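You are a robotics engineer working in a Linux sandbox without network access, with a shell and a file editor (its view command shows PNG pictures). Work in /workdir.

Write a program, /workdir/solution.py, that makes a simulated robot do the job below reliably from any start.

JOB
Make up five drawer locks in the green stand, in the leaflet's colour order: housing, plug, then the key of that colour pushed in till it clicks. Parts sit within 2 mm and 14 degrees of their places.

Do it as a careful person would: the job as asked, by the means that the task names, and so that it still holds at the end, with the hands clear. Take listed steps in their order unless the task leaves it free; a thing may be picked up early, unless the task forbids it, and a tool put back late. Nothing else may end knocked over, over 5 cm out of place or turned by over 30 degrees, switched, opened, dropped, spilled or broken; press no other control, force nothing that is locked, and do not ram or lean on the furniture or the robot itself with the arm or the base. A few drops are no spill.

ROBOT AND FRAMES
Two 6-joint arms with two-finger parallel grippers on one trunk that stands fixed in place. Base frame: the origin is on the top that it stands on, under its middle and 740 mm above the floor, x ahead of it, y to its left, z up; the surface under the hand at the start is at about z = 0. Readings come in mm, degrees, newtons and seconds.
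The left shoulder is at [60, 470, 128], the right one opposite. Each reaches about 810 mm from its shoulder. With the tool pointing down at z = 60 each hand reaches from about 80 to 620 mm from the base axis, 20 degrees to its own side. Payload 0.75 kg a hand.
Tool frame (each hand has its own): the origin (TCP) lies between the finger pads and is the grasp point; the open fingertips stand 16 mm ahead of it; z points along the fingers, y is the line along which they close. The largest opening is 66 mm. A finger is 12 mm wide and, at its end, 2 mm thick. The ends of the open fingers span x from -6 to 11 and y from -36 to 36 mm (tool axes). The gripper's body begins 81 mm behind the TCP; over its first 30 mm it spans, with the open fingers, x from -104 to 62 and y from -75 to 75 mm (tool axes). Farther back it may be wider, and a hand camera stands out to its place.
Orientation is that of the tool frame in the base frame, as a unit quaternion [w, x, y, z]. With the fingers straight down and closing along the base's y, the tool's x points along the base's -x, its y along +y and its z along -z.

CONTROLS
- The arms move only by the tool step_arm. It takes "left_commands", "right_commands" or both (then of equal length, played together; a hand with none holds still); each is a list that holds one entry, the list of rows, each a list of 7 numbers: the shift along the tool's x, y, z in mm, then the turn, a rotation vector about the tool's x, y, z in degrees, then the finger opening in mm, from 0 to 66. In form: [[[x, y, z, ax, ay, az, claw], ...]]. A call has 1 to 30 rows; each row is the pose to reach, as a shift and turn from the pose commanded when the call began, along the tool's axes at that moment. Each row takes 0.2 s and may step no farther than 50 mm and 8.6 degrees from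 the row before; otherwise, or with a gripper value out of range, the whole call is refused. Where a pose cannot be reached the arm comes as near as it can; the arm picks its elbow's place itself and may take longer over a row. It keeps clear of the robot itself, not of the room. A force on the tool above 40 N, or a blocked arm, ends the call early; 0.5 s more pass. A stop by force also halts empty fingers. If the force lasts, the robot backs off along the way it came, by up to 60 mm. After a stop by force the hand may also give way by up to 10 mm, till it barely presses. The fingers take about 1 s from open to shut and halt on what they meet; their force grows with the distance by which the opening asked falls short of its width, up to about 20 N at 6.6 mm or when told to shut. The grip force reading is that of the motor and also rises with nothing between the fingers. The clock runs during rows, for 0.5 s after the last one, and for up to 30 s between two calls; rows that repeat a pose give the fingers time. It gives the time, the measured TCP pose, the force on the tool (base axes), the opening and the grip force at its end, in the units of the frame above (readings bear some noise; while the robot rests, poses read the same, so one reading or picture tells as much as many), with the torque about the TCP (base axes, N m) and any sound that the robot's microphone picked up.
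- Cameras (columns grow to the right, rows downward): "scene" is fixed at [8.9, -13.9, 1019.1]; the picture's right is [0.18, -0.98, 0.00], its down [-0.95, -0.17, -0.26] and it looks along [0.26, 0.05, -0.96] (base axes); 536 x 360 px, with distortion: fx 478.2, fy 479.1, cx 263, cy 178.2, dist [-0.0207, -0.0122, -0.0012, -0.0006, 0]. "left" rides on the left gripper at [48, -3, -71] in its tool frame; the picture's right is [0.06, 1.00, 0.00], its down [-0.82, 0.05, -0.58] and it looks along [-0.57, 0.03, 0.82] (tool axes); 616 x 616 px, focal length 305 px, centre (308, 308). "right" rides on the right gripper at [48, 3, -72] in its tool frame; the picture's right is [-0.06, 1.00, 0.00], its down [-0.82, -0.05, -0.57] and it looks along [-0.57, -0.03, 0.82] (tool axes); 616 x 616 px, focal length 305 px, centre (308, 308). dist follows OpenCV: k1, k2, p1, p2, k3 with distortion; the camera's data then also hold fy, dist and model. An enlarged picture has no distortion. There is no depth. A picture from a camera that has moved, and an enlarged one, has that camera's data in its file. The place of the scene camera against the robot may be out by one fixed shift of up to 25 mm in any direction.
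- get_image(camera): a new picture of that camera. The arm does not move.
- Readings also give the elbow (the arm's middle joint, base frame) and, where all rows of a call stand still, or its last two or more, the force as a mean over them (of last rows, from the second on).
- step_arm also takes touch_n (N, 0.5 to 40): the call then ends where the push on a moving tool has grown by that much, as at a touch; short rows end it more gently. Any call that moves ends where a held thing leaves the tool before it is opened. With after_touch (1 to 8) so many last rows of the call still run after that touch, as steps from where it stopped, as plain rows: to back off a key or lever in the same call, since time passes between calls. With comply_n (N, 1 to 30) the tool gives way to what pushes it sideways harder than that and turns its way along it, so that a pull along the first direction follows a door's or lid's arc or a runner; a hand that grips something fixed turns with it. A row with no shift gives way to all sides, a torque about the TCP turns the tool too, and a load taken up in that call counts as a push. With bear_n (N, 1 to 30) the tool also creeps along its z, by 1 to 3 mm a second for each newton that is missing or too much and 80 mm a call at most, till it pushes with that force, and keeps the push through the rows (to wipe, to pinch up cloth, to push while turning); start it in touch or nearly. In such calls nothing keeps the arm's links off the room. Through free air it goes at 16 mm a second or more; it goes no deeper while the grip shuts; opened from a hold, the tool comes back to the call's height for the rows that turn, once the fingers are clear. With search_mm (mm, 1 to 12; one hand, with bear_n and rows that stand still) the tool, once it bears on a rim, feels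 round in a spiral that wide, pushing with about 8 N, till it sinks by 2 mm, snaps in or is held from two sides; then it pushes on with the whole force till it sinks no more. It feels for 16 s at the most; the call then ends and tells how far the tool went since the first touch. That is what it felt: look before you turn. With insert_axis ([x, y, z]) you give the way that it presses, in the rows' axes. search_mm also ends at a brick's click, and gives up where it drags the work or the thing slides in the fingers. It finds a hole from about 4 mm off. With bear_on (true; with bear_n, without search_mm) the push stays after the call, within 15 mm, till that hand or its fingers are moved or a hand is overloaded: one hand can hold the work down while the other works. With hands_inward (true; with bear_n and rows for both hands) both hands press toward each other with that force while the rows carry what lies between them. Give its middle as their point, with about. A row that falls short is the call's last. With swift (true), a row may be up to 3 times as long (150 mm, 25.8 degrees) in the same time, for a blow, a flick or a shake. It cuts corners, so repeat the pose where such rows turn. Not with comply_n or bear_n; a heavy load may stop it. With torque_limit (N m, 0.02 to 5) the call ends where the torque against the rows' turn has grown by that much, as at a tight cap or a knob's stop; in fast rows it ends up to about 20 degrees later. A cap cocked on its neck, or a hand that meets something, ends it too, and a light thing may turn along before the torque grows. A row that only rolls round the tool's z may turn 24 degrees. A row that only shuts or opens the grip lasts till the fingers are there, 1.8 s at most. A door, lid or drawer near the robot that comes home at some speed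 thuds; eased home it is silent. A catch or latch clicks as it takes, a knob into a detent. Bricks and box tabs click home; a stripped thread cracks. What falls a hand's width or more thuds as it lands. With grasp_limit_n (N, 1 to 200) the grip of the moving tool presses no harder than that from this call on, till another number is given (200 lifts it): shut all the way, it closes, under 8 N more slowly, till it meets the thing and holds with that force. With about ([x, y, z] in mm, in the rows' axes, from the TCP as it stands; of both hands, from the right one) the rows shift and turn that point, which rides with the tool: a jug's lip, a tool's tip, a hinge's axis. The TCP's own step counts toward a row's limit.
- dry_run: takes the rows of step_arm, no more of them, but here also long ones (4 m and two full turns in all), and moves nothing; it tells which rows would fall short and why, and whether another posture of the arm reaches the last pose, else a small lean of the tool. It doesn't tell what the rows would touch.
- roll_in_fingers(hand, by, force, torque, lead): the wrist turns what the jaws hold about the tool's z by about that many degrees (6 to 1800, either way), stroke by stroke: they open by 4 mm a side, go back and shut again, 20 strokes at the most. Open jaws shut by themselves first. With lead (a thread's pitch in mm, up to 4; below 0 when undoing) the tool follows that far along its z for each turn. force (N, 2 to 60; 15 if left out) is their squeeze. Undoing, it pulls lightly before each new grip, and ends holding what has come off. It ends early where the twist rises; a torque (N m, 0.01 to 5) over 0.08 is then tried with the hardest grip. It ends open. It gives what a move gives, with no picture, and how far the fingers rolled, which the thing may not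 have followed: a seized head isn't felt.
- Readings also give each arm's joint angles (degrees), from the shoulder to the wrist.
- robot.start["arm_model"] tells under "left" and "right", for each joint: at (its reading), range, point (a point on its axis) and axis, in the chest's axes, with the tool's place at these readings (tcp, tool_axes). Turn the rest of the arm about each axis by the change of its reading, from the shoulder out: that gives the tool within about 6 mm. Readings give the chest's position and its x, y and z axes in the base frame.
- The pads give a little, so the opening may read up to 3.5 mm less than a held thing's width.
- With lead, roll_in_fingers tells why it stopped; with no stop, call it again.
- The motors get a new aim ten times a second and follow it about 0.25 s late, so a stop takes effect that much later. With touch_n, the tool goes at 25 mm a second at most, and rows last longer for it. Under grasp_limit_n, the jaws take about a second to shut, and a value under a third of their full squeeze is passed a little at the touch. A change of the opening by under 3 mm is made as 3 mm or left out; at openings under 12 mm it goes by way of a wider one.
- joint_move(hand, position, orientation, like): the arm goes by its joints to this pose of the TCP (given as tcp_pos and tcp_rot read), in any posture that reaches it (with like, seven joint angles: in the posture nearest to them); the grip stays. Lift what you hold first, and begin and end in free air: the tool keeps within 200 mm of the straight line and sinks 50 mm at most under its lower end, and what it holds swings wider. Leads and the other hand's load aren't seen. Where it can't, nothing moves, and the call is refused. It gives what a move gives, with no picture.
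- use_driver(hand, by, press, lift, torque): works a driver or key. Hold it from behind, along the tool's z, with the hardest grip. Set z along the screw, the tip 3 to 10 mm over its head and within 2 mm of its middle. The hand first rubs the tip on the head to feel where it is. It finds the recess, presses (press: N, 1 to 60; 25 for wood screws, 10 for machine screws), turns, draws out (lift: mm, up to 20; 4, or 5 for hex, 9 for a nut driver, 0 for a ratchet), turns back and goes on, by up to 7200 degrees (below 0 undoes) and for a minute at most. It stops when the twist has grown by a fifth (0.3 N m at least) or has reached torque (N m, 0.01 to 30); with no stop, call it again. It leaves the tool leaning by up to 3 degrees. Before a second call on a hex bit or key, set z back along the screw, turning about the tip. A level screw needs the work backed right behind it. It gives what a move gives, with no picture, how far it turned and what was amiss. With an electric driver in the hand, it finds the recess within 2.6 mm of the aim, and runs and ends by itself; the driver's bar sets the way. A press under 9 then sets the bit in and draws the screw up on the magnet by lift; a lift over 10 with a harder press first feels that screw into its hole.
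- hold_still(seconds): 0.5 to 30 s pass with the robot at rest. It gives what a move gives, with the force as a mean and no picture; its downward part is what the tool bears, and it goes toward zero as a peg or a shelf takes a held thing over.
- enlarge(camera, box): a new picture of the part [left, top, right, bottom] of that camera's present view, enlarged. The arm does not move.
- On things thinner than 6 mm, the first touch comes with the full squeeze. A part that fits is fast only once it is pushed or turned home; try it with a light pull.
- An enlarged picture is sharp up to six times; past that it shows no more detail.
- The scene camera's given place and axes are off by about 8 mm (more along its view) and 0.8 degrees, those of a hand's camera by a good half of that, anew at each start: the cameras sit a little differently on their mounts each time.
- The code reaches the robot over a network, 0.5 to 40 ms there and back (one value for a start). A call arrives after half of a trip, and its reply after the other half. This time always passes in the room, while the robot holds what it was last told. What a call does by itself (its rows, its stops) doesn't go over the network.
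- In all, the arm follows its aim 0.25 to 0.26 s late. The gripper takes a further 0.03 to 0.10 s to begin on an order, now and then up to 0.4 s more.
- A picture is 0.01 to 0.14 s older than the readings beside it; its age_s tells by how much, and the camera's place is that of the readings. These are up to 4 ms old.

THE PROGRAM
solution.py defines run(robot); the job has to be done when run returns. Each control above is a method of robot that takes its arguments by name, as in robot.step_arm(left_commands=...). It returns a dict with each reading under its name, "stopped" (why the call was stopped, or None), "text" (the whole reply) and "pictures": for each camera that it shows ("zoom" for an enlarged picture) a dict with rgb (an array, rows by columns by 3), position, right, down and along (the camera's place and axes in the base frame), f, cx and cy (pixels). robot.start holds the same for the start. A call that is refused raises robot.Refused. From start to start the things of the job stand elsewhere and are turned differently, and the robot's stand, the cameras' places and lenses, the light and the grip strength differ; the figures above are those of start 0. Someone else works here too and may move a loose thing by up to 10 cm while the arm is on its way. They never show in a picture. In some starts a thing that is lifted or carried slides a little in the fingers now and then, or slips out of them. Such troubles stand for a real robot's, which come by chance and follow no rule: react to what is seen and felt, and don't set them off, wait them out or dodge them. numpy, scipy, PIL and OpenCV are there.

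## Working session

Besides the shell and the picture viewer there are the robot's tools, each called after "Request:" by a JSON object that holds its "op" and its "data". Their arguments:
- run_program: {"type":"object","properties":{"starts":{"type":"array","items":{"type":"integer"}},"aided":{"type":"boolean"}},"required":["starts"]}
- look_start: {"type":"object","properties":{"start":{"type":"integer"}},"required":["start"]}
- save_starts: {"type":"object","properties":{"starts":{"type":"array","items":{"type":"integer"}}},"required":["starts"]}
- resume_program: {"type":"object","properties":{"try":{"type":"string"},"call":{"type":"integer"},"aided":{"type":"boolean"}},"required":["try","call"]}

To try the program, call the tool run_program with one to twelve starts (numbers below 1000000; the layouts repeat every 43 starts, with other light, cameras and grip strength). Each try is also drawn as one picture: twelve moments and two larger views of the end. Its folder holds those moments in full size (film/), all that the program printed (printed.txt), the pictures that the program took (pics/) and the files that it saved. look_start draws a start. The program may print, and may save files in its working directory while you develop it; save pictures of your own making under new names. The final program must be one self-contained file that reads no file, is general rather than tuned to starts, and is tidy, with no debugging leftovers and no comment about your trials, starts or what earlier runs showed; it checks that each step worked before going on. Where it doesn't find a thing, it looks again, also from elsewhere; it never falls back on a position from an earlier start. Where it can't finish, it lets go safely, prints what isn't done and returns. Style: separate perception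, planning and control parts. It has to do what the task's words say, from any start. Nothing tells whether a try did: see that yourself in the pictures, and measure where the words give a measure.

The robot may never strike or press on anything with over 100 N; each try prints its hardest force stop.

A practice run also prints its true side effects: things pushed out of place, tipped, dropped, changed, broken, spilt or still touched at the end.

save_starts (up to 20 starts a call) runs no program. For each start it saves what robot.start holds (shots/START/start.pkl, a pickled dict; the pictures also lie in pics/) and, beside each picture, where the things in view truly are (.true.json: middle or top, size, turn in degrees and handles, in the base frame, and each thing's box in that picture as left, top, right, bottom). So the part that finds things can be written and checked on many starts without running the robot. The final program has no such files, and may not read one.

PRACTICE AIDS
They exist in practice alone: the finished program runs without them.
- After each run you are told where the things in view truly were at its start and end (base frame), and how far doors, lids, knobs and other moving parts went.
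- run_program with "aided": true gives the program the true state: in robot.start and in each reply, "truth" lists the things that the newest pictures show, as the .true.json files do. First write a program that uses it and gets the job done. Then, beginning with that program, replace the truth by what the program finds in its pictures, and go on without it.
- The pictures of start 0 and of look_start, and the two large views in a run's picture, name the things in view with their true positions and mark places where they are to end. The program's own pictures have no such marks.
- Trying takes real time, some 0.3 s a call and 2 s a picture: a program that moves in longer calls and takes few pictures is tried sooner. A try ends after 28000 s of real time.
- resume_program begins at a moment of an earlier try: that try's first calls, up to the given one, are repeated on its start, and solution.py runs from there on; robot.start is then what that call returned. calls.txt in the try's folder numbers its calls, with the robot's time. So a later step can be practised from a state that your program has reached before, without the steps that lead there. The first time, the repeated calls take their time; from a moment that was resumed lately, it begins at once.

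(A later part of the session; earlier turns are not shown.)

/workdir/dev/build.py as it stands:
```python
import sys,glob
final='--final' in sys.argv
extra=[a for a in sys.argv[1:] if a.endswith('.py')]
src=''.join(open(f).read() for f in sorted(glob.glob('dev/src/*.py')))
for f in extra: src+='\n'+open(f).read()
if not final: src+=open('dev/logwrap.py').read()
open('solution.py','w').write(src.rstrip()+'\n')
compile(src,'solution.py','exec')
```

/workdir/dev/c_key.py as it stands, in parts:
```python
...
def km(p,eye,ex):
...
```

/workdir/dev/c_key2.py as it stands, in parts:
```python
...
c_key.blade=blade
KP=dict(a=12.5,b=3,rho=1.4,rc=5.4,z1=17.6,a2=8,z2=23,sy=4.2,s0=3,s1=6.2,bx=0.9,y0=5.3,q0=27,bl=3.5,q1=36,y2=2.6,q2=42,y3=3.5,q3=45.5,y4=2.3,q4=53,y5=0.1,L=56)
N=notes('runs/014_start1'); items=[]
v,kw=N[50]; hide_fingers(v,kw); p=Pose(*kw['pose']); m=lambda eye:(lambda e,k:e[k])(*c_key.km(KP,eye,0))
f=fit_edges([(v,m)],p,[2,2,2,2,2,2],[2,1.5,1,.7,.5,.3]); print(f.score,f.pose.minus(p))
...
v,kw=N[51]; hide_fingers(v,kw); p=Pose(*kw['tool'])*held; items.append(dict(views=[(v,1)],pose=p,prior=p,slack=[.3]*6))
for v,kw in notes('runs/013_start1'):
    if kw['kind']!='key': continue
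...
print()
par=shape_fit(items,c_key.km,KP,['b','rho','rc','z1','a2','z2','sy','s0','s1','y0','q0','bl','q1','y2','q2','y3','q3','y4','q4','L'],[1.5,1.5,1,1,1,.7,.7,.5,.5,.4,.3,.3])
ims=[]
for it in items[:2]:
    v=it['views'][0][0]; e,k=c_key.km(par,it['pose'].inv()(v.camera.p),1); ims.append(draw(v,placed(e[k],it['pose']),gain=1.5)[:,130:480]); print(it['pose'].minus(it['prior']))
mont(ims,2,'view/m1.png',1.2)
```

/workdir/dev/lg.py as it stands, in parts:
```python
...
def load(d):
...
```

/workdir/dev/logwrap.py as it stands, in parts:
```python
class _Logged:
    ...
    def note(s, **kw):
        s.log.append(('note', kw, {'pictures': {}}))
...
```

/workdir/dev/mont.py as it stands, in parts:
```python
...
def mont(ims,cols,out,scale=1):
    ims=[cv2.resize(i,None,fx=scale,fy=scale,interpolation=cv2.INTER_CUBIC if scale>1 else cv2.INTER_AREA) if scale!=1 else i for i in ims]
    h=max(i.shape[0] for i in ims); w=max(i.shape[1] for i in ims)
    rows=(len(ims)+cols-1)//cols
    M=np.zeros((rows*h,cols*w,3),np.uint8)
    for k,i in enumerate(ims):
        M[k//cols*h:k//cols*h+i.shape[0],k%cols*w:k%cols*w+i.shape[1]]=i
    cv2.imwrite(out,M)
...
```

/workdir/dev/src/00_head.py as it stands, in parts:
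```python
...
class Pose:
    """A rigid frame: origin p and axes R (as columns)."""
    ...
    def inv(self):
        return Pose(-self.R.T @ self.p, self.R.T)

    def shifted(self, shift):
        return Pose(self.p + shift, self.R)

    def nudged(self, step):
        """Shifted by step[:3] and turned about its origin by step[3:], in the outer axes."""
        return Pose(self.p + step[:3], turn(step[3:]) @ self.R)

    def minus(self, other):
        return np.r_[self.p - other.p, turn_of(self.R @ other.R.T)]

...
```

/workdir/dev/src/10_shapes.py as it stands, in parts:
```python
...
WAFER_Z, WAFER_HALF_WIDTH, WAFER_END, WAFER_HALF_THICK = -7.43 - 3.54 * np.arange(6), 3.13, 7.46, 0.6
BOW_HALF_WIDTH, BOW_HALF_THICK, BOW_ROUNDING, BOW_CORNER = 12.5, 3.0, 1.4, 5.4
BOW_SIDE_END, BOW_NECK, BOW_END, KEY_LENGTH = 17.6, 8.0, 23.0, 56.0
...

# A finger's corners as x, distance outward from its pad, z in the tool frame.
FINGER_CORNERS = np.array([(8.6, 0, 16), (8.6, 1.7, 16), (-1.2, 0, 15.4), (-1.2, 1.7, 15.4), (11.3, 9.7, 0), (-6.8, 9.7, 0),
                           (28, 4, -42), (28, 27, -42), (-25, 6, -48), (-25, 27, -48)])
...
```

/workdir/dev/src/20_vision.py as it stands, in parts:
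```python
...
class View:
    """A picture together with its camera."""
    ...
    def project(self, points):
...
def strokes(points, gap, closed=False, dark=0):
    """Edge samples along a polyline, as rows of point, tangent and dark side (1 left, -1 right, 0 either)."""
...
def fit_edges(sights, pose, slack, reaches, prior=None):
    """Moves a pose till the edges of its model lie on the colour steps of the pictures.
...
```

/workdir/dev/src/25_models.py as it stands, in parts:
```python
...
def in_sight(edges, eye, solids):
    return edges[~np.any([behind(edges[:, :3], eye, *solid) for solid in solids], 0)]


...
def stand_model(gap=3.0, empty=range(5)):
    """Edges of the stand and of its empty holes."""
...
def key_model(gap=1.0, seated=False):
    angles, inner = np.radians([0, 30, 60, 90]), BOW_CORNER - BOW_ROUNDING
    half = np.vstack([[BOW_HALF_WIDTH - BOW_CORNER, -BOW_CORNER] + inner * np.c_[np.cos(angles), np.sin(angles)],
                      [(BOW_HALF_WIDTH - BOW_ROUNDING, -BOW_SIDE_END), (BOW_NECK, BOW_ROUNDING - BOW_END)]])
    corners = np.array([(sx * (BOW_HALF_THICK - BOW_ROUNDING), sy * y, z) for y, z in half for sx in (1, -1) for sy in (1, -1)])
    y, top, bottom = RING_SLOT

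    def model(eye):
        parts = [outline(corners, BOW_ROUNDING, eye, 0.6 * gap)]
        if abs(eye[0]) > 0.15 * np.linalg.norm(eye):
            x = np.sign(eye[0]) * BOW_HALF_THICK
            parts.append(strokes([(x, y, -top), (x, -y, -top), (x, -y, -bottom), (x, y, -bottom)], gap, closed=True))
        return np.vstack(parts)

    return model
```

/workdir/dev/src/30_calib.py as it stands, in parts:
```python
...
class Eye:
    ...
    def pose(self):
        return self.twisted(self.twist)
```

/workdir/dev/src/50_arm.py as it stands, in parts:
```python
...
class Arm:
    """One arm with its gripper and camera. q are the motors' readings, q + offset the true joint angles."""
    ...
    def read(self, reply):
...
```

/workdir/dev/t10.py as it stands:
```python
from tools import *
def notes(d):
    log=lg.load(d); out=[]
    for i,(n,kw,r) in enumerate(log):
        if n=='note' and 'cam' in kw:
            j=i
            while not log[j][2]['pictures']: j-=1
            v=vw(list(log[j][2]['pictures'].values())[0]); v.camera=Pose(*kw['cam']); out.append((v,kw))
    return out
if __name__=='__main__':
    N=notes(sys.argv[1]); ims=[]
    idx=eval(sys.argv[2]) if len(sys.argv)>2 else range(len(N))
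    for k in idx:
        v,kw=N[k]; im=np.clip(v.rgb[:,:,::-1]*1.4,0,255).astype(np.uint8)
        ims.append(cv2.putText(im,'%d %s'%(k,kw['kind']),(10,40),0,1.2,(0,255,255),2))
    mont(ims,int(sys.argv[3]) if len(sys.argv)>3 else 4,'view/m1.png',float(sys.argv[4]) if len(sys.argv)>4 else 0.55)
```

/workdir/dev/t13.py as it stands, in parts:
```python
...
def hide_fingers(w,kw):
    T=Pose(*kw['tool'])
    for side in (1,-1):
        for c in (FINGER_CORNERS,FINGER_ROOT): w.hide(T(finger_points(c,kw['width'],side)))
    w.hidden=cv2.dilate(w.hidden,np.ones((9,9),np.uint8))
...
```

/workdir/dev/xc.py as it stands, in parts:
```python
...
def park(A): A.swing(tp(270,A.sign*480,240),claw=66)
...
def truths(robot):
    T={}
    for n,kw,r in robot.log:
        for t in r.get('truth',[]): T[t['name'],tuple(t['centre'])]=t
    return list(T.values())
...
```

View /workdir/view/m1.png

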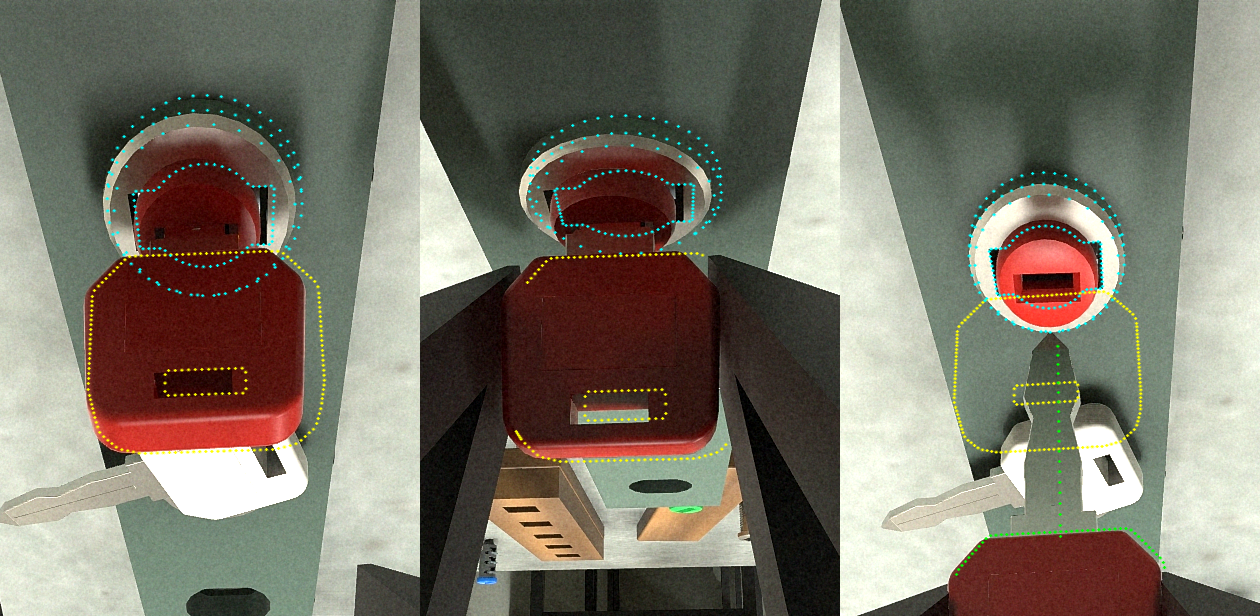

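```bash
cd /workdir && cat > dev/t14.py <<'E'
from t13 import *
N=notes('runs/014_start1'); st=Pose(*N[40][1]['stand'])
for k in (44,47,48,51,53,54):
    v,kw=N[k]; hide_fingers(v,kw); P=Pose((50*(k>50),0,0))
    f=fit_edges([(v,stand_model(1.0,[0,1,4]))],st,[5,5,5,.3,.3,.5],[4,3,2,1.5,1,.7,.5]); print(k,'%.2f'%f.score,f.count,(f.pose*P).minus(st*P),np.sqrt(np.diag(np.linalg.inv(f.information)))[:3])
log=lg.load('runs/014_start1')
for i in range(336,346):
    n,kw,r=log[i]
    if n=='step_arm': print(i,r['time_s'],r['right_tcp_pos'],r['right_contact_force'],r['right_grip_width'])
    elif n!='note': p=list(r['pictures'].values())[0]; print(i,n,p['position'],p.get('age_s'))
E
python3 dev/t14.py
```

```text
44 0.77 243 [ 0.06 -0.11 -0.38  0.1   0.26 -0.04] [0.02 0.05 0.09]
47 0.77 141 [ 0.85  0.01 -2.21 -0.01  0.4  -0.07] [0.09 5.   0.36]
48 0.80 163 [ 0.01  0.   -0.18  0.04  0.2  -0.06] [0.06 5.   0.1 ]
51 0.69 282 [ 1.16  1.94 -0.18 -0.19  0.02 -0.06] [0.02 0.29 0.09]
53 0.68 443 [ 1.48  0.71 -0.17 -0.2   0.05  0.11] [0.02 0.23 0.03]
54 0.85 282 [ 1.09  0.45 -0.06 -0.2   0.05 -0.04] [0.02 0.17 0.05]
336 332.9 [269.9, -33.5, 74.9] [-5.1, -7.0, 24.5] 23.5
337 335.6 [270.1, -31.9, 69.1] [-7.2, -9.1, 31.0] 23.5
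338 enlarge [ 267.2 -111.7   98.5] 0.103
340 336.4 [274.3, -34.7, 61.9] [-2.4, -5.9, 5.7] 39.8
341 338.1 [271.8, -30.6, 108.0] [0.1, 0.6, -3.7] 39.8
342 enlarge [ 268.8 -110.8  137. ] 0.108
344 339.3 [271.2, -31.4, 158.0] [0.7, 0.3, -3.6] 39.8
345 343.8 [262.0, -478.8, 237.3] [3.5, -0.7, 2.1] 65.8
```

```bash
cd /workdir && python3 - <<'E'
s=open('dev/c_key2.py').read()
a=s.index("v,kw=N[50]"); b=s.index("for v,kw in notes('runs/013")
s=s[:a]+'''m=lambda eye:(lambda e,k:e[k])(*c_key.km(KP,eye,0)); st=Pose(*N[40][1]['stand'])
def best(v,p,ex,slack):
    mm=lambda eye:(lambda e,k:e[k])(*c_key.km(KP,eye,ex)); rs=np.random.default_rng(0)
    return max([fit_edges([(v,mm)],p.nudged(rs.normal(size=6)*slack*0.7),slack,[1.5,1,.7,.5,.3],p) for _ in range(40)],key=lambda f:f.score)
v,kw=N[50]; hide_fingers(v,kw); p=Pose(*kw['pose']); f=best(v,p,1,np.array([1.5,1.5,1.5,1.5,1.5,1.5])); print(f.score,f.pose.minus(p))
items.append(dict(views=[(v,1)],pose=f.pose,prior=p,slack=[1,1,1,1,1,1]))
held=Pose(*kw['tool']).inv()*f.pose
v,kw=N[51]; hide_fingers(v,kw); p=Pose(*kw['tool'])*held; items.append(dict(views=[(v,1)],pose=p,prior=p,slack=[.3]*6))
for k in (53,54):
    v,kw=N[k]; hide_fingers(v,kw); p=st.shifted([1.2,.5,-.1])*Pose((50,0,34.1)); f=best(v,p,0,np.array([1.5,1.5,1,1.5,1.5,1.5])); print(f.score,f.pose.minus(p))
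    items.append(dict(views=[(v,0)],pose=f.pose,prior=p,slack=[1,1,.3,1,1,2]))
'''+s[b:].replace('items[:2]','items[:4]').replace("it['pose'].inv()(v.camera.p),1)","it['pose'].inv()(v.camera.p),it['views'][0][1])").replace("mont(ims,2,'view/m1.png',1.2)","mont(ims,4,'view/m1.png',1)").replace("['b','rho'","['a','b','rho'").replace(",'q4','L']",",'q4']")
s=s.replace("q1=36,y2=2.6,q2=42,y3=3.5,q3=45.5,y4=2.3,q4=53","q1=35,y2=2.6,q2=41,y3=3.5,q3=45,y4=2.3,q4=53")
open('dev/c_key2.py','w').write(s)
E
python3 dev/c_key2.py
```

```text
0.6580244803945174 [-0.62 -1.6   1.9  -0.82  0.12  0.4 ]
0.6373954128775908 [ 1.24 -2.22 -0.03  5.48 -1.08 -2.01]
0.6042654412295407 [ 0.72  3.04 -2.26 -3.48 -0.31  0.6 ]

score 0.77 a=11.95(0.04) b=2.92(0.01) rho=1.00(0.05) rc=4.50(0.07) z1=17.80(0.08) a2=7.86(0.05) z2=22.55(0.07) sy=4.12(0.03) s0=2.96(0.05) s1=5.79(0.04) y0=5.22(0.04) q0=26.59(0.08) bl=3.53(0.02) q1=34.31(0.29) y2=2.30(0.04) q2=40.94(0.17) y3=3.48(0.04) q3=44.43(0.18) y4=2.28(0.06) q4=52.13(0.23)
[-1.1  -2.16  2.15 -0.97  0.24  0.17]
[ 0.   -0.34 -0.05 -0.44  0.05 -0.11]
[ 1.16 -0.21 -0.54  0.84 -0.52 -0.86]
[ 0.67  0.29 -0.3  -0.95  0.01  0.83]
```

View /workdir/view/m1.png

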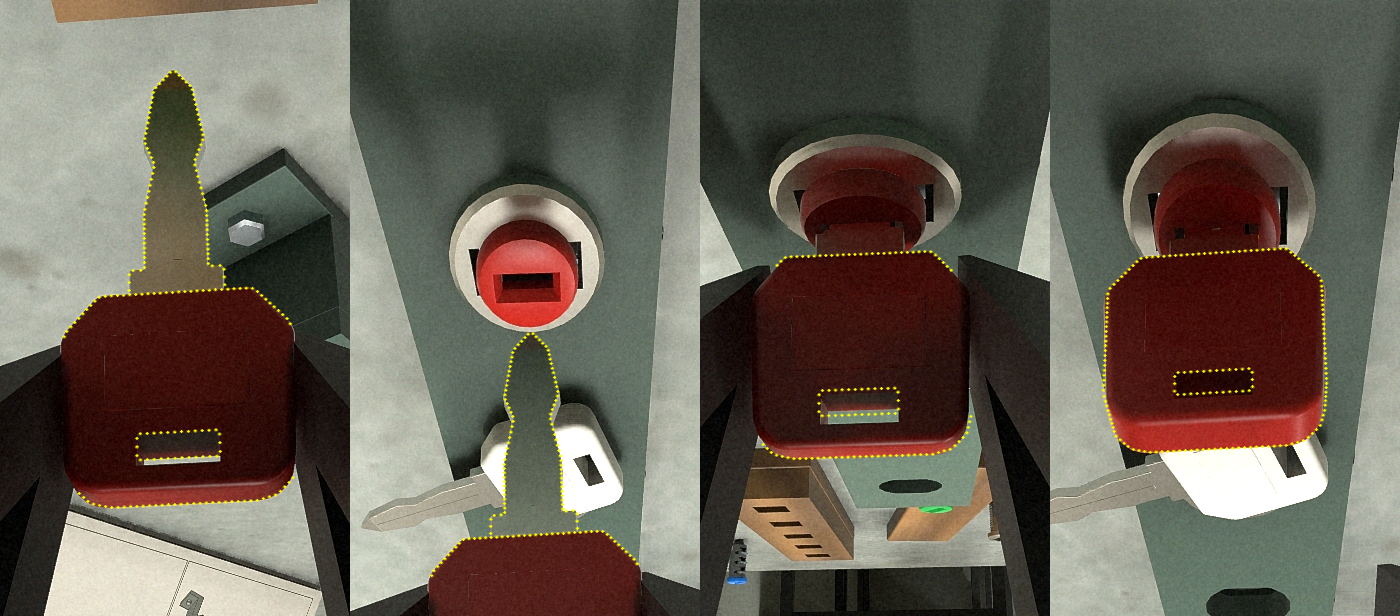

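```bash
cd /workdir
python3 - <<'E'
s=open('dev/src/10_shapes.py').read()
a=s.index('BOW_HALF_WIDTH'); b=s.index("\n# A finger's")
s=s[:a]+'''BOW_HALF_WIDTH, BOW_HALF_THICK, BOW_ROUNDING, BOW_CORNER = 12.0, 2.95, 1.0, 4.5
BOW_SIDE_END, BOW_NECK, BOW_END, KEY_SHOULDER, KEY_LENGTH = 17.8, 7.9, 22.6, 26.8, 56.0
RING_SLOT = (4.15, 3.0, 6.0)
BLADE_HALF_THICK = 0.9
BLADE = [(5.22, -BOW_END), (5.22, -KEY_SHOULDER), (3.53, -KEY_SHOULDER), (3.53, -34.3), (2.3, -40.9), (3.48, -44.4), (2.28, -52.1)]
'''+s[b:]
open('dev/src/10_shapes.py','w').write(s)
s=open('dev/src/25_models.py').read()
s=s.replace('''gap, closed=True))
        return np.vstack(parts)
''','''gap, closed=True))
        if not seated:
            blade = np.array([(np.sign(eye[0]) * BLADE_HALF_THICK, *corner) for corner in BLADE] + [(0, 0.1, -KEY_LENGTH)])
            parts += [in_sight(strokes(blade * [1, side, 1], 0.8 * gap), eye, solids) for side in (1, -1)]
        return np.vstack(parts)
''').replace('''    y, top, bottom = RING_SLOT
''','''    solids = [((-BOW_HALF_THICK, -y, -z), (BOW_HALF_THICK, y, 0)) for y, z in ((BOW_HALF_WIDTH, BOW_SIDE_END), (BOW_NECK + 1, BOW_END))]
    y, top, bottom = RING_SLOT
''')
open('dev/src/25_models.py','w').write(s)
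E
cat > dev/x6.py <<'E'
def run(robot):
    L=Arm(robot,'left'); R=Arm(robot,'right'); park(R); park(L)
    v=View(robot.get_image(camera='scene')['pictures']['scene']); T=truths(robot); robot.note(truths=T)
    def z(p,k,kind):
        h=v.size/2/k; c=np.clip(v.project(p),h,v.size-h); robot.enlarge(camera='scene',box=[int(x) for x in (*(c-h),*(c+h))]); robot.note(kind=kind,at=p)
    for x in (160,370):
        for y in (-340,-40,200,420): z([x,y,0],2.8,'tile')
    for t in T:
        n=t['name']
        if 'housing' in n or 'capped' in n or n=='white key': z(t['centre'],5.9,'part')
    z([500,-80,100],2,'leaflet')
    robot.note(truths=truths(robot))
E
python3 dev/build.py dev/xc.py dev/xh.py dev/x6.py
```

```text
(no output)
```

Request:
{"op": "run_program", "data": {"starts": [4,6,17,25,13], "aided": true}}

```text
start 4: the program ran to its end; ended at 8 s after 23 calls; force stops 0; side effects: none; picture: runs/016_start4/film.png
truly, at the start (base frame, mm): drawer lock housing middle [347.0, 112.0, 12.0], turned -178.0 degrees; green-capped plug middle [121.0, 358.0, 17.0], turned 9.0 degrees; drawer lock housing middle [203.0, 206.0, 24.0], turned 128.0 degrees; blue-capped plug middle [112.0, 57.0, 17.0], turned 166.0 degrees; drawer lock housing middle [335.0, 337.0, 12.0], turned 12.0 degrees; white-capped plug middle [189.0, 410.0, 7.0], turned 78.0 degrees; drawer lock housing middle [149.0, 54.0, 12.0], turned -43.0 degrees; red-capped plug middle [116.0, -10.0, 17.0], turned -165.0 degrees; drawer lock housing middle [172.0, 132.0, 12.0], turned -179.0 degrees; yellow-capped plug middle [365.0, 3.0, 17.0], turned 8.0 degrees; green key middle [149.0, -215.0, 31.0], turned -72.0 degrees; blue key middle [183.0, -318.0, 31.0], turned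 -72.0 degrees; white key middle [160.0, -249.0, 31.0], turned -72.0 degrees; red key middle [137.0, -181.0, 31.0], turned -72.0 degrees; yellow key middle [171.0, -283.0, 31.0], turned -72.0 degrees; leaflet middle [507.0, -104.0, 133.0], turned -96.0 degrees
truly, at the end (base frame, mm): drawer lock housing middle [347.0, 112.0, 12.0], turned -178.0 degrees; green-capped plug middle [121.0, 358.0, 17.0], turned 9.0 degrees; drawer lock housing middle [203.0, 206.0, 24.0], turned 128.0 degrees; blue-capped plug middle [112.0, 57.0, 17.0], turned 166.0 degrees; drawer lock housing middle [335.0, 337.0, 12.0], turned 12.0 degrees; white-capped plug middle [189.0, 410.0, 7.0], turned 78.0 degrees; drawer lock housing middle [149.0, 54.0, 12.0], turned -43.0 degrees; red-capped plug middle [116.0, -10.0, 17.0], turned -165.0 degrees; drawer lock housing middle [172.0, 132.0, 12.0], turned -179.0 degrees; yellow-capped plug middle [365.0, 3.0, 17.0], turned 8.0 degrees; green key middle [149.0, -215.0, 31.0], turned -72.0 degrees; blue key middle [183.0, -318.0, 31.0], turned -72.0 degrees; white key middle [160.0, -249.0, 31.0], turned -72.0 degrees; red key middle [137.0, -181.0, 31.0], turned -72.0 degrees; shell board middle [206.0, 275.0, 6.0], turned -102.0 degrees; plug holder middle [285.0, 260.0, 12.0], turned -90.0 degrees

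start 6: the program ran to its end; ended at 8 s after 23 calls; force stops 0; side effects: none; picture: runs/016_start6/film.png
truly, at the start (base frame, mm): drawer lock housing middle [141.0, 222.0, 12.0], turned 135.0 degrees; green-capped plug middle [250.0, 423.0, 17.0], turned -89.0 degrees; drawer lock housing middle [282.0, 472.0, 12.0], turned -39.0 degrees; blue-capped plug middle [206.0, 163.0, 23.0], turned -42.0 degrees; drawer lock housing middle [248.0, 343.0, 10.0], turned -91.0 degrees; white-capped plug middle [132.0, 352.0, 7.0], turned -126.0 degrees; drawer lock housing middle [303.0, 0.0, 12.0], turned 73.0 degrees; red-capped plug middle [206.0, 443.0, 17.0], turned -173.0 degrees; drawer lock housing middle [312.0, -61.0, 12.0], turned 60.0 degrees; yellow-capped plug middle [278.0, 183.0, 17.0], turned -19.0 degrees; green key middle [262.0, -236.0, 31.0], turned -92.0 degrees; blue key middle [259.0, -344.0, 31.0], turned -92.0 degrees; white key middle [261.0, -272.0, 31.0], turned -92.0 degrees; red key middle [263.0, -200.0, 31.0], turned -92.0 degrees; yellow key middle [260.0, -308.0, 31.0], turned -92.0 degrees; leaflet middle [477.0, -81.0, 133.0], turned -86.0 degrees
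truly, at the end (base frame, mm): drawer lock housing middle [141.0, 222.0, 12.0], turned 135.0 degrees; green-capped plug middle [250.0, 423.0, 17.0], turned -89.0 degrees; drawer lock housing middle [282.0, 472.0, 12.0], turned -39.0 degrees; blue-capped plug middle [206.0, 163.0, 23.0], turned -42.0 degrees; drawer lock housing middle [248.0, 343.0, 10.0], turned -91.0 degrees; white-capped plug middle [132.0, 352.0, 7.0], turned -126.0 degrees; drawer lock housing middle [303.0, 0.0, 12.0], turned 73.0 degrees; red-capped plug middle [206.0, 443.0, 17.0], turned -173.0 degrees; drawer lock housing middle [312.0, -61.0, 12.0], turned 60.0 degrees; yellow-capped plug middle [278.0, 183.0, 17.0], turned -19.0 degrees; green key middle [262.0, -236.0, 31.0], turned -92.0 degrees; blue key middle [259.0, -344.0, 31.0], turned -92.0 degrees; white key middle [261.0, -272.0, 31.0], turned -92.0 degrees; red key middle [263.0, -200.0, 31.0], turned -92.0 degrees; yellow key middle [260.0, -308.0, 31.0], turned -92.0 degrees; plug holder middle [285.0, 310.0, 12.0], turned -90.0 degrees

start 17: the program ran to its end; ended at 7 s after 23 calls; force stops 0; side effects: none; picture: runs/016_start17/film.png
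truly, at the start (base frame, mm): drawer lock housing middle [343.0, 320.0, 12.0], turned 107.0 degrees; green-capped plug middle [230.0, 330.0, 17.0], turned 73.0 degrees; drawer lock housing middle [113.0, 83.0, 12.0], turned 146.0 degrees; blue-capped plug middle [186.0, 211.0, 29.0], turned 45.0 degrees; drawer lock housing middle [217.0, 96.0, 10.0], turned 0.0 degrees; white-capped plug middle [229.0, 139.0, 29.0], turned 157.0 degrees; drawer lock housing middle [304.0, 58.0, 12.0], turned -121.0 degrees; red-capped plug middle [89.0, 6.0, 17.0], turned 121.0 degrees; drawer lock housing middle [182.0, -10.0, 12.0], turned -99.0 degrees; yellow-capped plug middle [111.0, 332.0, 7.0], turned -163.0 degrees; green key middle [118.0, -226.0, 31.0], turned -123.0 degrees; blue key middle [59.0, -316.0, 31.0], turned -123.0 degrees; white key middle [99.0, -256.0, 31.0], turned -123.0 degrees; red key middle [138.0, -195.0, 31.0], turned -123.0 degrees; yellow key middle [79.0, -286.0, 31.0], turned -123.0 degrees; leaflet middle [501.0, -142.0, 133.0], turned -90.0 degrees
truly, at the end (base frame, mm): drawer lock housing middle [343.0, 320.0, 12.0], turned 107.0 degrees; green-capped plug middle [230.0, 330.0, 17.0], turned 73.0 degrees; drawer lock housing middle [113.0, 83.0, 12.0], turned 146.0 degrees; blue-capped plug middle [186.0, 211.0, 29.0], turned 45.0 degrees; drawer lock housing middle [217.0, 96.0, 10.0], turned 0.0 degrees; white-capped plug middle [229.0, 139.0, 29.0], turned 157.0 degrees; drawer lock housing middle [304.0, 58.0, 12.0], turned -121.0 degrees; red-capped plug middle [89.0, 6.0, 17.0], turned 121.0 degrees; drawer lock housing middle [182.0, -10.0, 12.0], turned -99.0 degrees; yellow-capped plug middle [111.0, 332.0, 7.0], turned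 -163.0 degrees; green key middle [118.0, -226.0, 31.0], turned -123.0 degrees; blue key middle [59.0, -316.0, 31.0], turned -123.0 degrees; white key middle [99.0, -256.0, 31.0], turned -123.0 degrees; red key middle [138.0, -195.0, 31.0], turned -123.0 degrees; yellow key middle [79.0, -286.0, 31.0], turned -123.0 degrees; sealed carton middle [570.0, -546.0, 98.0], turned -91.0 degrees

start 25: the program ran to its end; ended at 7 s after 23 calls; force stops 0; side effects: none; picture: runs/016_start25/film.png
truly, at the start (base frame, mm): drawer lock housing middle [394.0, 372.0, 12.0], turned 40.0 degrees; green-capped plug middle [292.0, 330.0, 17.0], turned -28.0 degrees; drawer lock housing middle [278.0, -36.0, 12.0], turned -170.0 degrees; blue-capped plug middle [351.0, 363.0, 17.0], turned -76.0 degrees; drawer lock housing middle [171.0, 90.0, 24.0], turned -162.0 degrees; white-capped plug middle [221.0, 353.0, 17.0], turned 34.0 degrees; drawer lock housing middle [391.0, 25.0, 12.0], turned 19.0 degrees; red-capped plug middle [434.0, 226.0, 17.0], turned -17.0 degrees; drawer lock housing middle [458.0, -52.0, 12.0], turned 19.0 degrees; yellow-capped plug middle [173.0, -4.0, 7.0], turned -178.0 degrees; green key middle [345.0, -318.0, 31.0], turned -87.0 degrees; blue key middle [350.0, -426.0, 31.0], turned -87.0 degrees; white key middle [347.0, -354.0, 31.0], turned -87.0 degrees; red key middle [344.0, -282.0, 31.0], turned -87.0 degrees; yellow key middle [349.0, -390.0, 31.0], turned -87.0 degrees; plug holder middle [385.0, 210.0, 12.0], turned -90.0 degrees
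truly, at the end (base frame, mm): drawer lock housing middle [394.0, 372.0, 12.0], turned 40.0 degrees; green-capped plug middle [292.0, 330.0, 17.0], turned -28.0 degrees; drawer lock housing middle [278.0, -36.0, 12.0], turned -170.0 degrees; blue-capped plug middle [351.0, 363.0, 17.0], turned -76.0 degrees; drawer lock housing middle [171.0, 90.0, 24.0], turned -162.0 degrees; white-capped plug middle [221.0, 353.0, 17.0], turned 34.0 degrees; drawer lock housing middle [391.0, 25.0, 12.0], turned 19.0 degrees; red-capped plug middle [434.0, 226.0, 17.0], turned -17.0 degrees; drawer lock housing middle [458.0, -52.0, 12.0], turned 19.0 degrees; yellow-capped plug middle [173.0, -4.0, 7.0], turned -178.0 degrees; green key middle [345.0, -318.0, 31.0], turned -87.0 degrees; blue key middle [350.0, -426.0, 31.0], turned -87.0 degrees; white key middle [347.0, -354.0, 31.0], turned -87.0 degrees; red key middle [344.0, -282.0, 31.0], turned -87.0 degrees; yellow key middle [349.0, -390.0, 31.0], turned -87.0 degrees; key holder middle [347.0, -354.0, 16.0], turned -87.0 degrees

start 13: the program ran to its end; ended at 8 s after 23 calls; force stops 0; side effects: none; picture: runs/016_start13/film.png
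truly, at the start (base frame, mm): drawer lock housing middle [334.0, 55.0, 12.0], turned 8.0 degrees; green-capped plug middle [296.0, 418.0, 17.0], turned -99.0 degrees; drawer lock housing middle [169.0, -37.0, 12.0], turned 33.0 degrees; blue-capped plug middle [185.0, 380.0, 17.0], turned 80.0 degrees; drawer lock housing middle [220.0, 183.0, 24.0], turned 138.0 degrees; white-capped plug middle [232.0, -61.0, 17.0], turned 104.0 degrees; drawer lock housing middle [262.0, 363.0, 12.0], turned 159.0 degrees; red-capped plug middle [159.0, 233.0, 17.0], turned 65.0 degrees; drawer lock housing middle [160.0, 164.0, 12.0], turned -136.0 degrees; yellow-capped plug middle [405.0, 172.0, 17.0], turned -99.0 degrees; green key middle [272.0, -338.0, 31.0], turned -52.0 degrees; red key middle [249.0, -309.0, 31.0], turned -52.0 degrees; leaflet middle [556.0, 20.0, 133.0], turned -88.0 degrees; plug holder middle [335.0, 260.0, 12.0], turned -90.0 degrees; shell board middle [234.0, 250.0, 6.0], turned -84.0 degrees; key holder middle [294.0, -366.0, 16.0], turned -52.0 degrees
truly, at the end (base frame, mm): drawer lock housing middle [334.0, 55.0, 12.0], turned 8.0 degrees; green-capped plug middle [296.0, 418.0, 17.0], turned -99.0 degrees; drawer lock housing middle [169.0, -37.0, 12.0], turned 33.0 degrees; blue-capped plug middle [185.0, 380.0, 17.0], turned 80.0 degrees; drawer lock housing middle [220.0, 183.0, 24.0], turned 138.0 degrees; white-capped plug middle [232.0, -61.0, 17.0], turned 104.0 degrees; drawer lock housing middle [262.0, 363.0, 12.0], turned 159.0 degrees; red-capped plug middle [159.0, 233.0, 17.0], turned 65.0 degrees; drawer lock housing middle [160.0, 164.0, 12.0], turned -136.0 degrees; yellow-capped plug middle [405.0, 172.0, 17.0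], turned -99.0 degrees; green key middle [272.0, -338.0, 31.0], turned -52.0 degrees; blue key middle [338.0, -422.0, 31.0], turned -52.0 degrees; white key middle [294.0, -366.0, 31.0], turned -52.0 degrees; red key middle [249.0, -309.0, 31.0], turned -52.0 degrees; yellow key middle [316.0, -394.0, 31.0], turned -52.0 degrees; key holder middle [294.0, -366.0, 16.0], turned -52.0 degrees
```

```bash
cd /workdir; ls; ls dev dev/src runs; wc -l dev/src/*.py dev/x*.py; cat dev/src/00_head.py dev/src/10_shapes.py
```

```text
dev
pics
runs
shots
solution.py
start0
view
dev:
base0.py
build.py
c_finger.py
c_key.py
c_key2.py
c_kin.py
c_parts.py
c_stand.py
cam.py
kin.py
lg.py
logwrap.py
mont.py
src
standobs.pkl
stands.pkl
t1.py
t10.py
t11.py
t12.py
t13.py
t14.py
t2.py
t3.py
t4.py
t5.py
t6.py
t7.py
t8.py
t9.py
tab.py
tools.py
x1.py
x2.py
x3.py
x4.py
x5.py
x6.py
xc.py
xh.py

dev/src:
00_head.py
10_shapes.py
20_vision.py
25_models.py
30_calib.py
50_arm.py

runs:
002_start1
005_start0
006_start0
007_start0
008_start0
008_start7
009_start0
010_start17
010_start6
011_start17
011_start6
012_start1
013_start1
014_start1
015_start1
016_start13
016_start17
016_start25
016_start4
016_start6
   68 dev/src/00_head.py
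   40 dev/src/10_shapes.py
  282 dev/src/20_vision.py
  156 dev/src/25_models.py
  101 dev/src/30_calib.py
  165 dev/src/50_arm.py
   24 dev/x1.py
   13 dev/x2.py
   27 dev/x3.py
   96 dev/x4.py
   26 dev/x5.py
   12 dev/x6.py
   52 dev/xc.py
   63 dev/xh.py
 1125 total
import numpy as np
import cv2
from scipy.spatial.transform import Rotation

# ---------------------------------------------------------------- geometry

EX, EY, EZ = np.eye(3)
DOWN = np.diag([-1.0, 1.0, -1.0])


def unit(v):
    v = np.asarray(v, float)
    return v / np.maximum(np.linalg.norm(v, axis=-1, keepdims=True), 1e-9)


def turn(vector):
    """Rotation matrix of a rotation vector in degrees."""
    return cv2.Rodrigues(np.radians(np.asarray(vector, float)))[0]


def turn_of(matrix):
    """Rotation vector, in degrees, of a rotation matrix."""
    return Rotation.from_matrix(matrix).as_rotvec(degrees=True)


def wrap(angle, period=360.0):
    return (angle + period / 2) % period - period / 2


class Pose:
    """A rigid frame: origin p and axes R (as columns)."""

    def __init__(self, p=(0, 0, 0), R=np.eye(3)):
        self.p = np.array(p, float)
        self.R = np.array(R, float)

    def __mul__(self, other):
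        return Pose(self.p + self.R @ other.p, self.R @ other.R)

    def __call__(self, points):
        return np.asarray(points, float) @ self.R.T + self.p

    def inv(self):
        return Pose(-self.R.T @ self.p, self.R.T)

    def shifted(self, shift):
        return Pose(self.p + shift, self.R)

    def nudged(self, step):
        """Shifted by step[:3] and turned about its origin by step[3:], in the outer axes."""
        return Pose(self.p + step[:3], turn(step[3:]) @ self.R)

    def minus(self, other):
        return np.r_[self.p - other.p, turn_of(self.R @ other.R.T)]

    @property
    def yaw(self):
        return float(np.degrees(np.arctan2(self.R[1, 0], self.R[0, 0])))


def upright(x, y, z, yaw=0.0):
    return Pose((x, y, z), turn(EZ * yaw))


def orthonormal(matrix):
    u, _, vt = np.linalg.svd(matrix)
    return u @ vt


# ---------------------------------------------------------------- the things of the job, in millimetres

COLOURS = ("red", "green", "blue", "yellow", "white")

# The stand's frame lies in the middle of its top, with x from hole 1 to hole 5.
STAND_TOP, STAND_HALF_LENGTH, STAND_HALF_WIDTH, STAND_PLATE = 44.0, 130.0, 20.0, 8.0
STAND_LEG, STAND_FOOT_END, STAND_FOOT = 12.0, 152.0, 5.0
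HOLE_PITCH, HOLE_RADIUS, HOLE_FLAT = 50.0, 9.88, 8.73
HOLE_X = HOLE_PITCH * np.arange(-2, 3)
STAND_BOXES = [((-STAND_HALF_LENGTH, -STAND_HALF_WIDTH, -STAND_PLATE), (STAND_HALF_LENGTH, STAND_HALF_WIDTH, 0))] + [
    ((min(s * a, s * b), -STAND_HALF_WIDTH, -STAND_TOP), (max(s * a, s * b), STAND_HALF_WIDTH, top))
    for s in (-1, 1)
    for a, b, top in ((STAND_HALF_LENGTH - STAND_LEG, STAND_HALF_LENGTH, 0),
                      (STAND_HALF_LENGTH, STAND_FOOT_END, STAND_FOOT - STAND_TOP))]

# A part's frame lies in the middle of its top, with z up its axis and y along its notches, keyway or bow.
FLANGE_RADIUS, FLANGE_THICK, FLANGE_CHAMFER = 11.38, 3.05, 0.83
HOUSING_RADIUS, HOUSING_FLAT, HOUSING_LENGTH = 9.65, 8.42, 24.0
BORE_RADIUS, NOTCH_HALF_WIDTH, NOTCH_END = 6.4, 3.62, 8.0
CAP_RADIUS, CAP_THICK, CAP_ROUNDING = 7.39, 3.55, 1.5
PLUG_RADIUS, PLUG_BODY_END, PLUG_LENGTH = 6.11, 28.3, 33.0
KEYWAY_MOUTH, KEYWAY, KEYWAY_CHAMFER = (2.28, 4.78), (1.15, 3.71), 1.4
WAFER_Z, WAFER_HALF_WIDTH, WAFER_END, WAFER_HALF_THICK = -7.43 - 3.54 * np.arange(6), 3.13, 7.46, 0.6
BOW_HALF_WIDTH, BOW_HALF_THICK, BOW_ROUNDING, BOW_CORNER = 12.0, 2.95, 1.0, 4.5
BOW_SIDE_END, BOW_NECK, BOW_END, KEY_SHOULDER, KEY_LENGTH = 17.8, 7.9, 22.6, 26.8, 56.0
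RING_SLOT = (4.15, 3.0, 6.0)
BLADE_HALF_THICK = 0.9
BLADE = [(5.22, -BOW_END), (5.22, -KEY_SHOULDER), (3.53, -KEY_SHOULDER), (3.53, -34.3), (2.3, -40.9), (3.48, -44.4), (2.28, -52.1)]

# A finger's corners as x, distance outward from its pad, z in the tool frame.
FINGER_CORNERS = np.array([(8.6, 0, 16), (8.6, 1.7, 16), (-1.2, 0, 15.4), (-1.2, 1.7, 15.4), (11.3, 9.7, 0), (-6.8, 9.7, 0),
                           (28, 4, -42), (28, 27, -42), (-25, 6, -48), (-25, 27, -48)])
FINGERTIP = np.array([3.7, 0.0, 16.0])
FINGER_ROOT = np.array([(x, y, z) for x, z in ((29, -44), (27, -58), (-25, -48), (18, -70), (-18, -70)) for y in (5, 28)])


def finger_points(corners, width, side):
    return (corners + [0, width / 2, 0]) * [1, side, 1]
```

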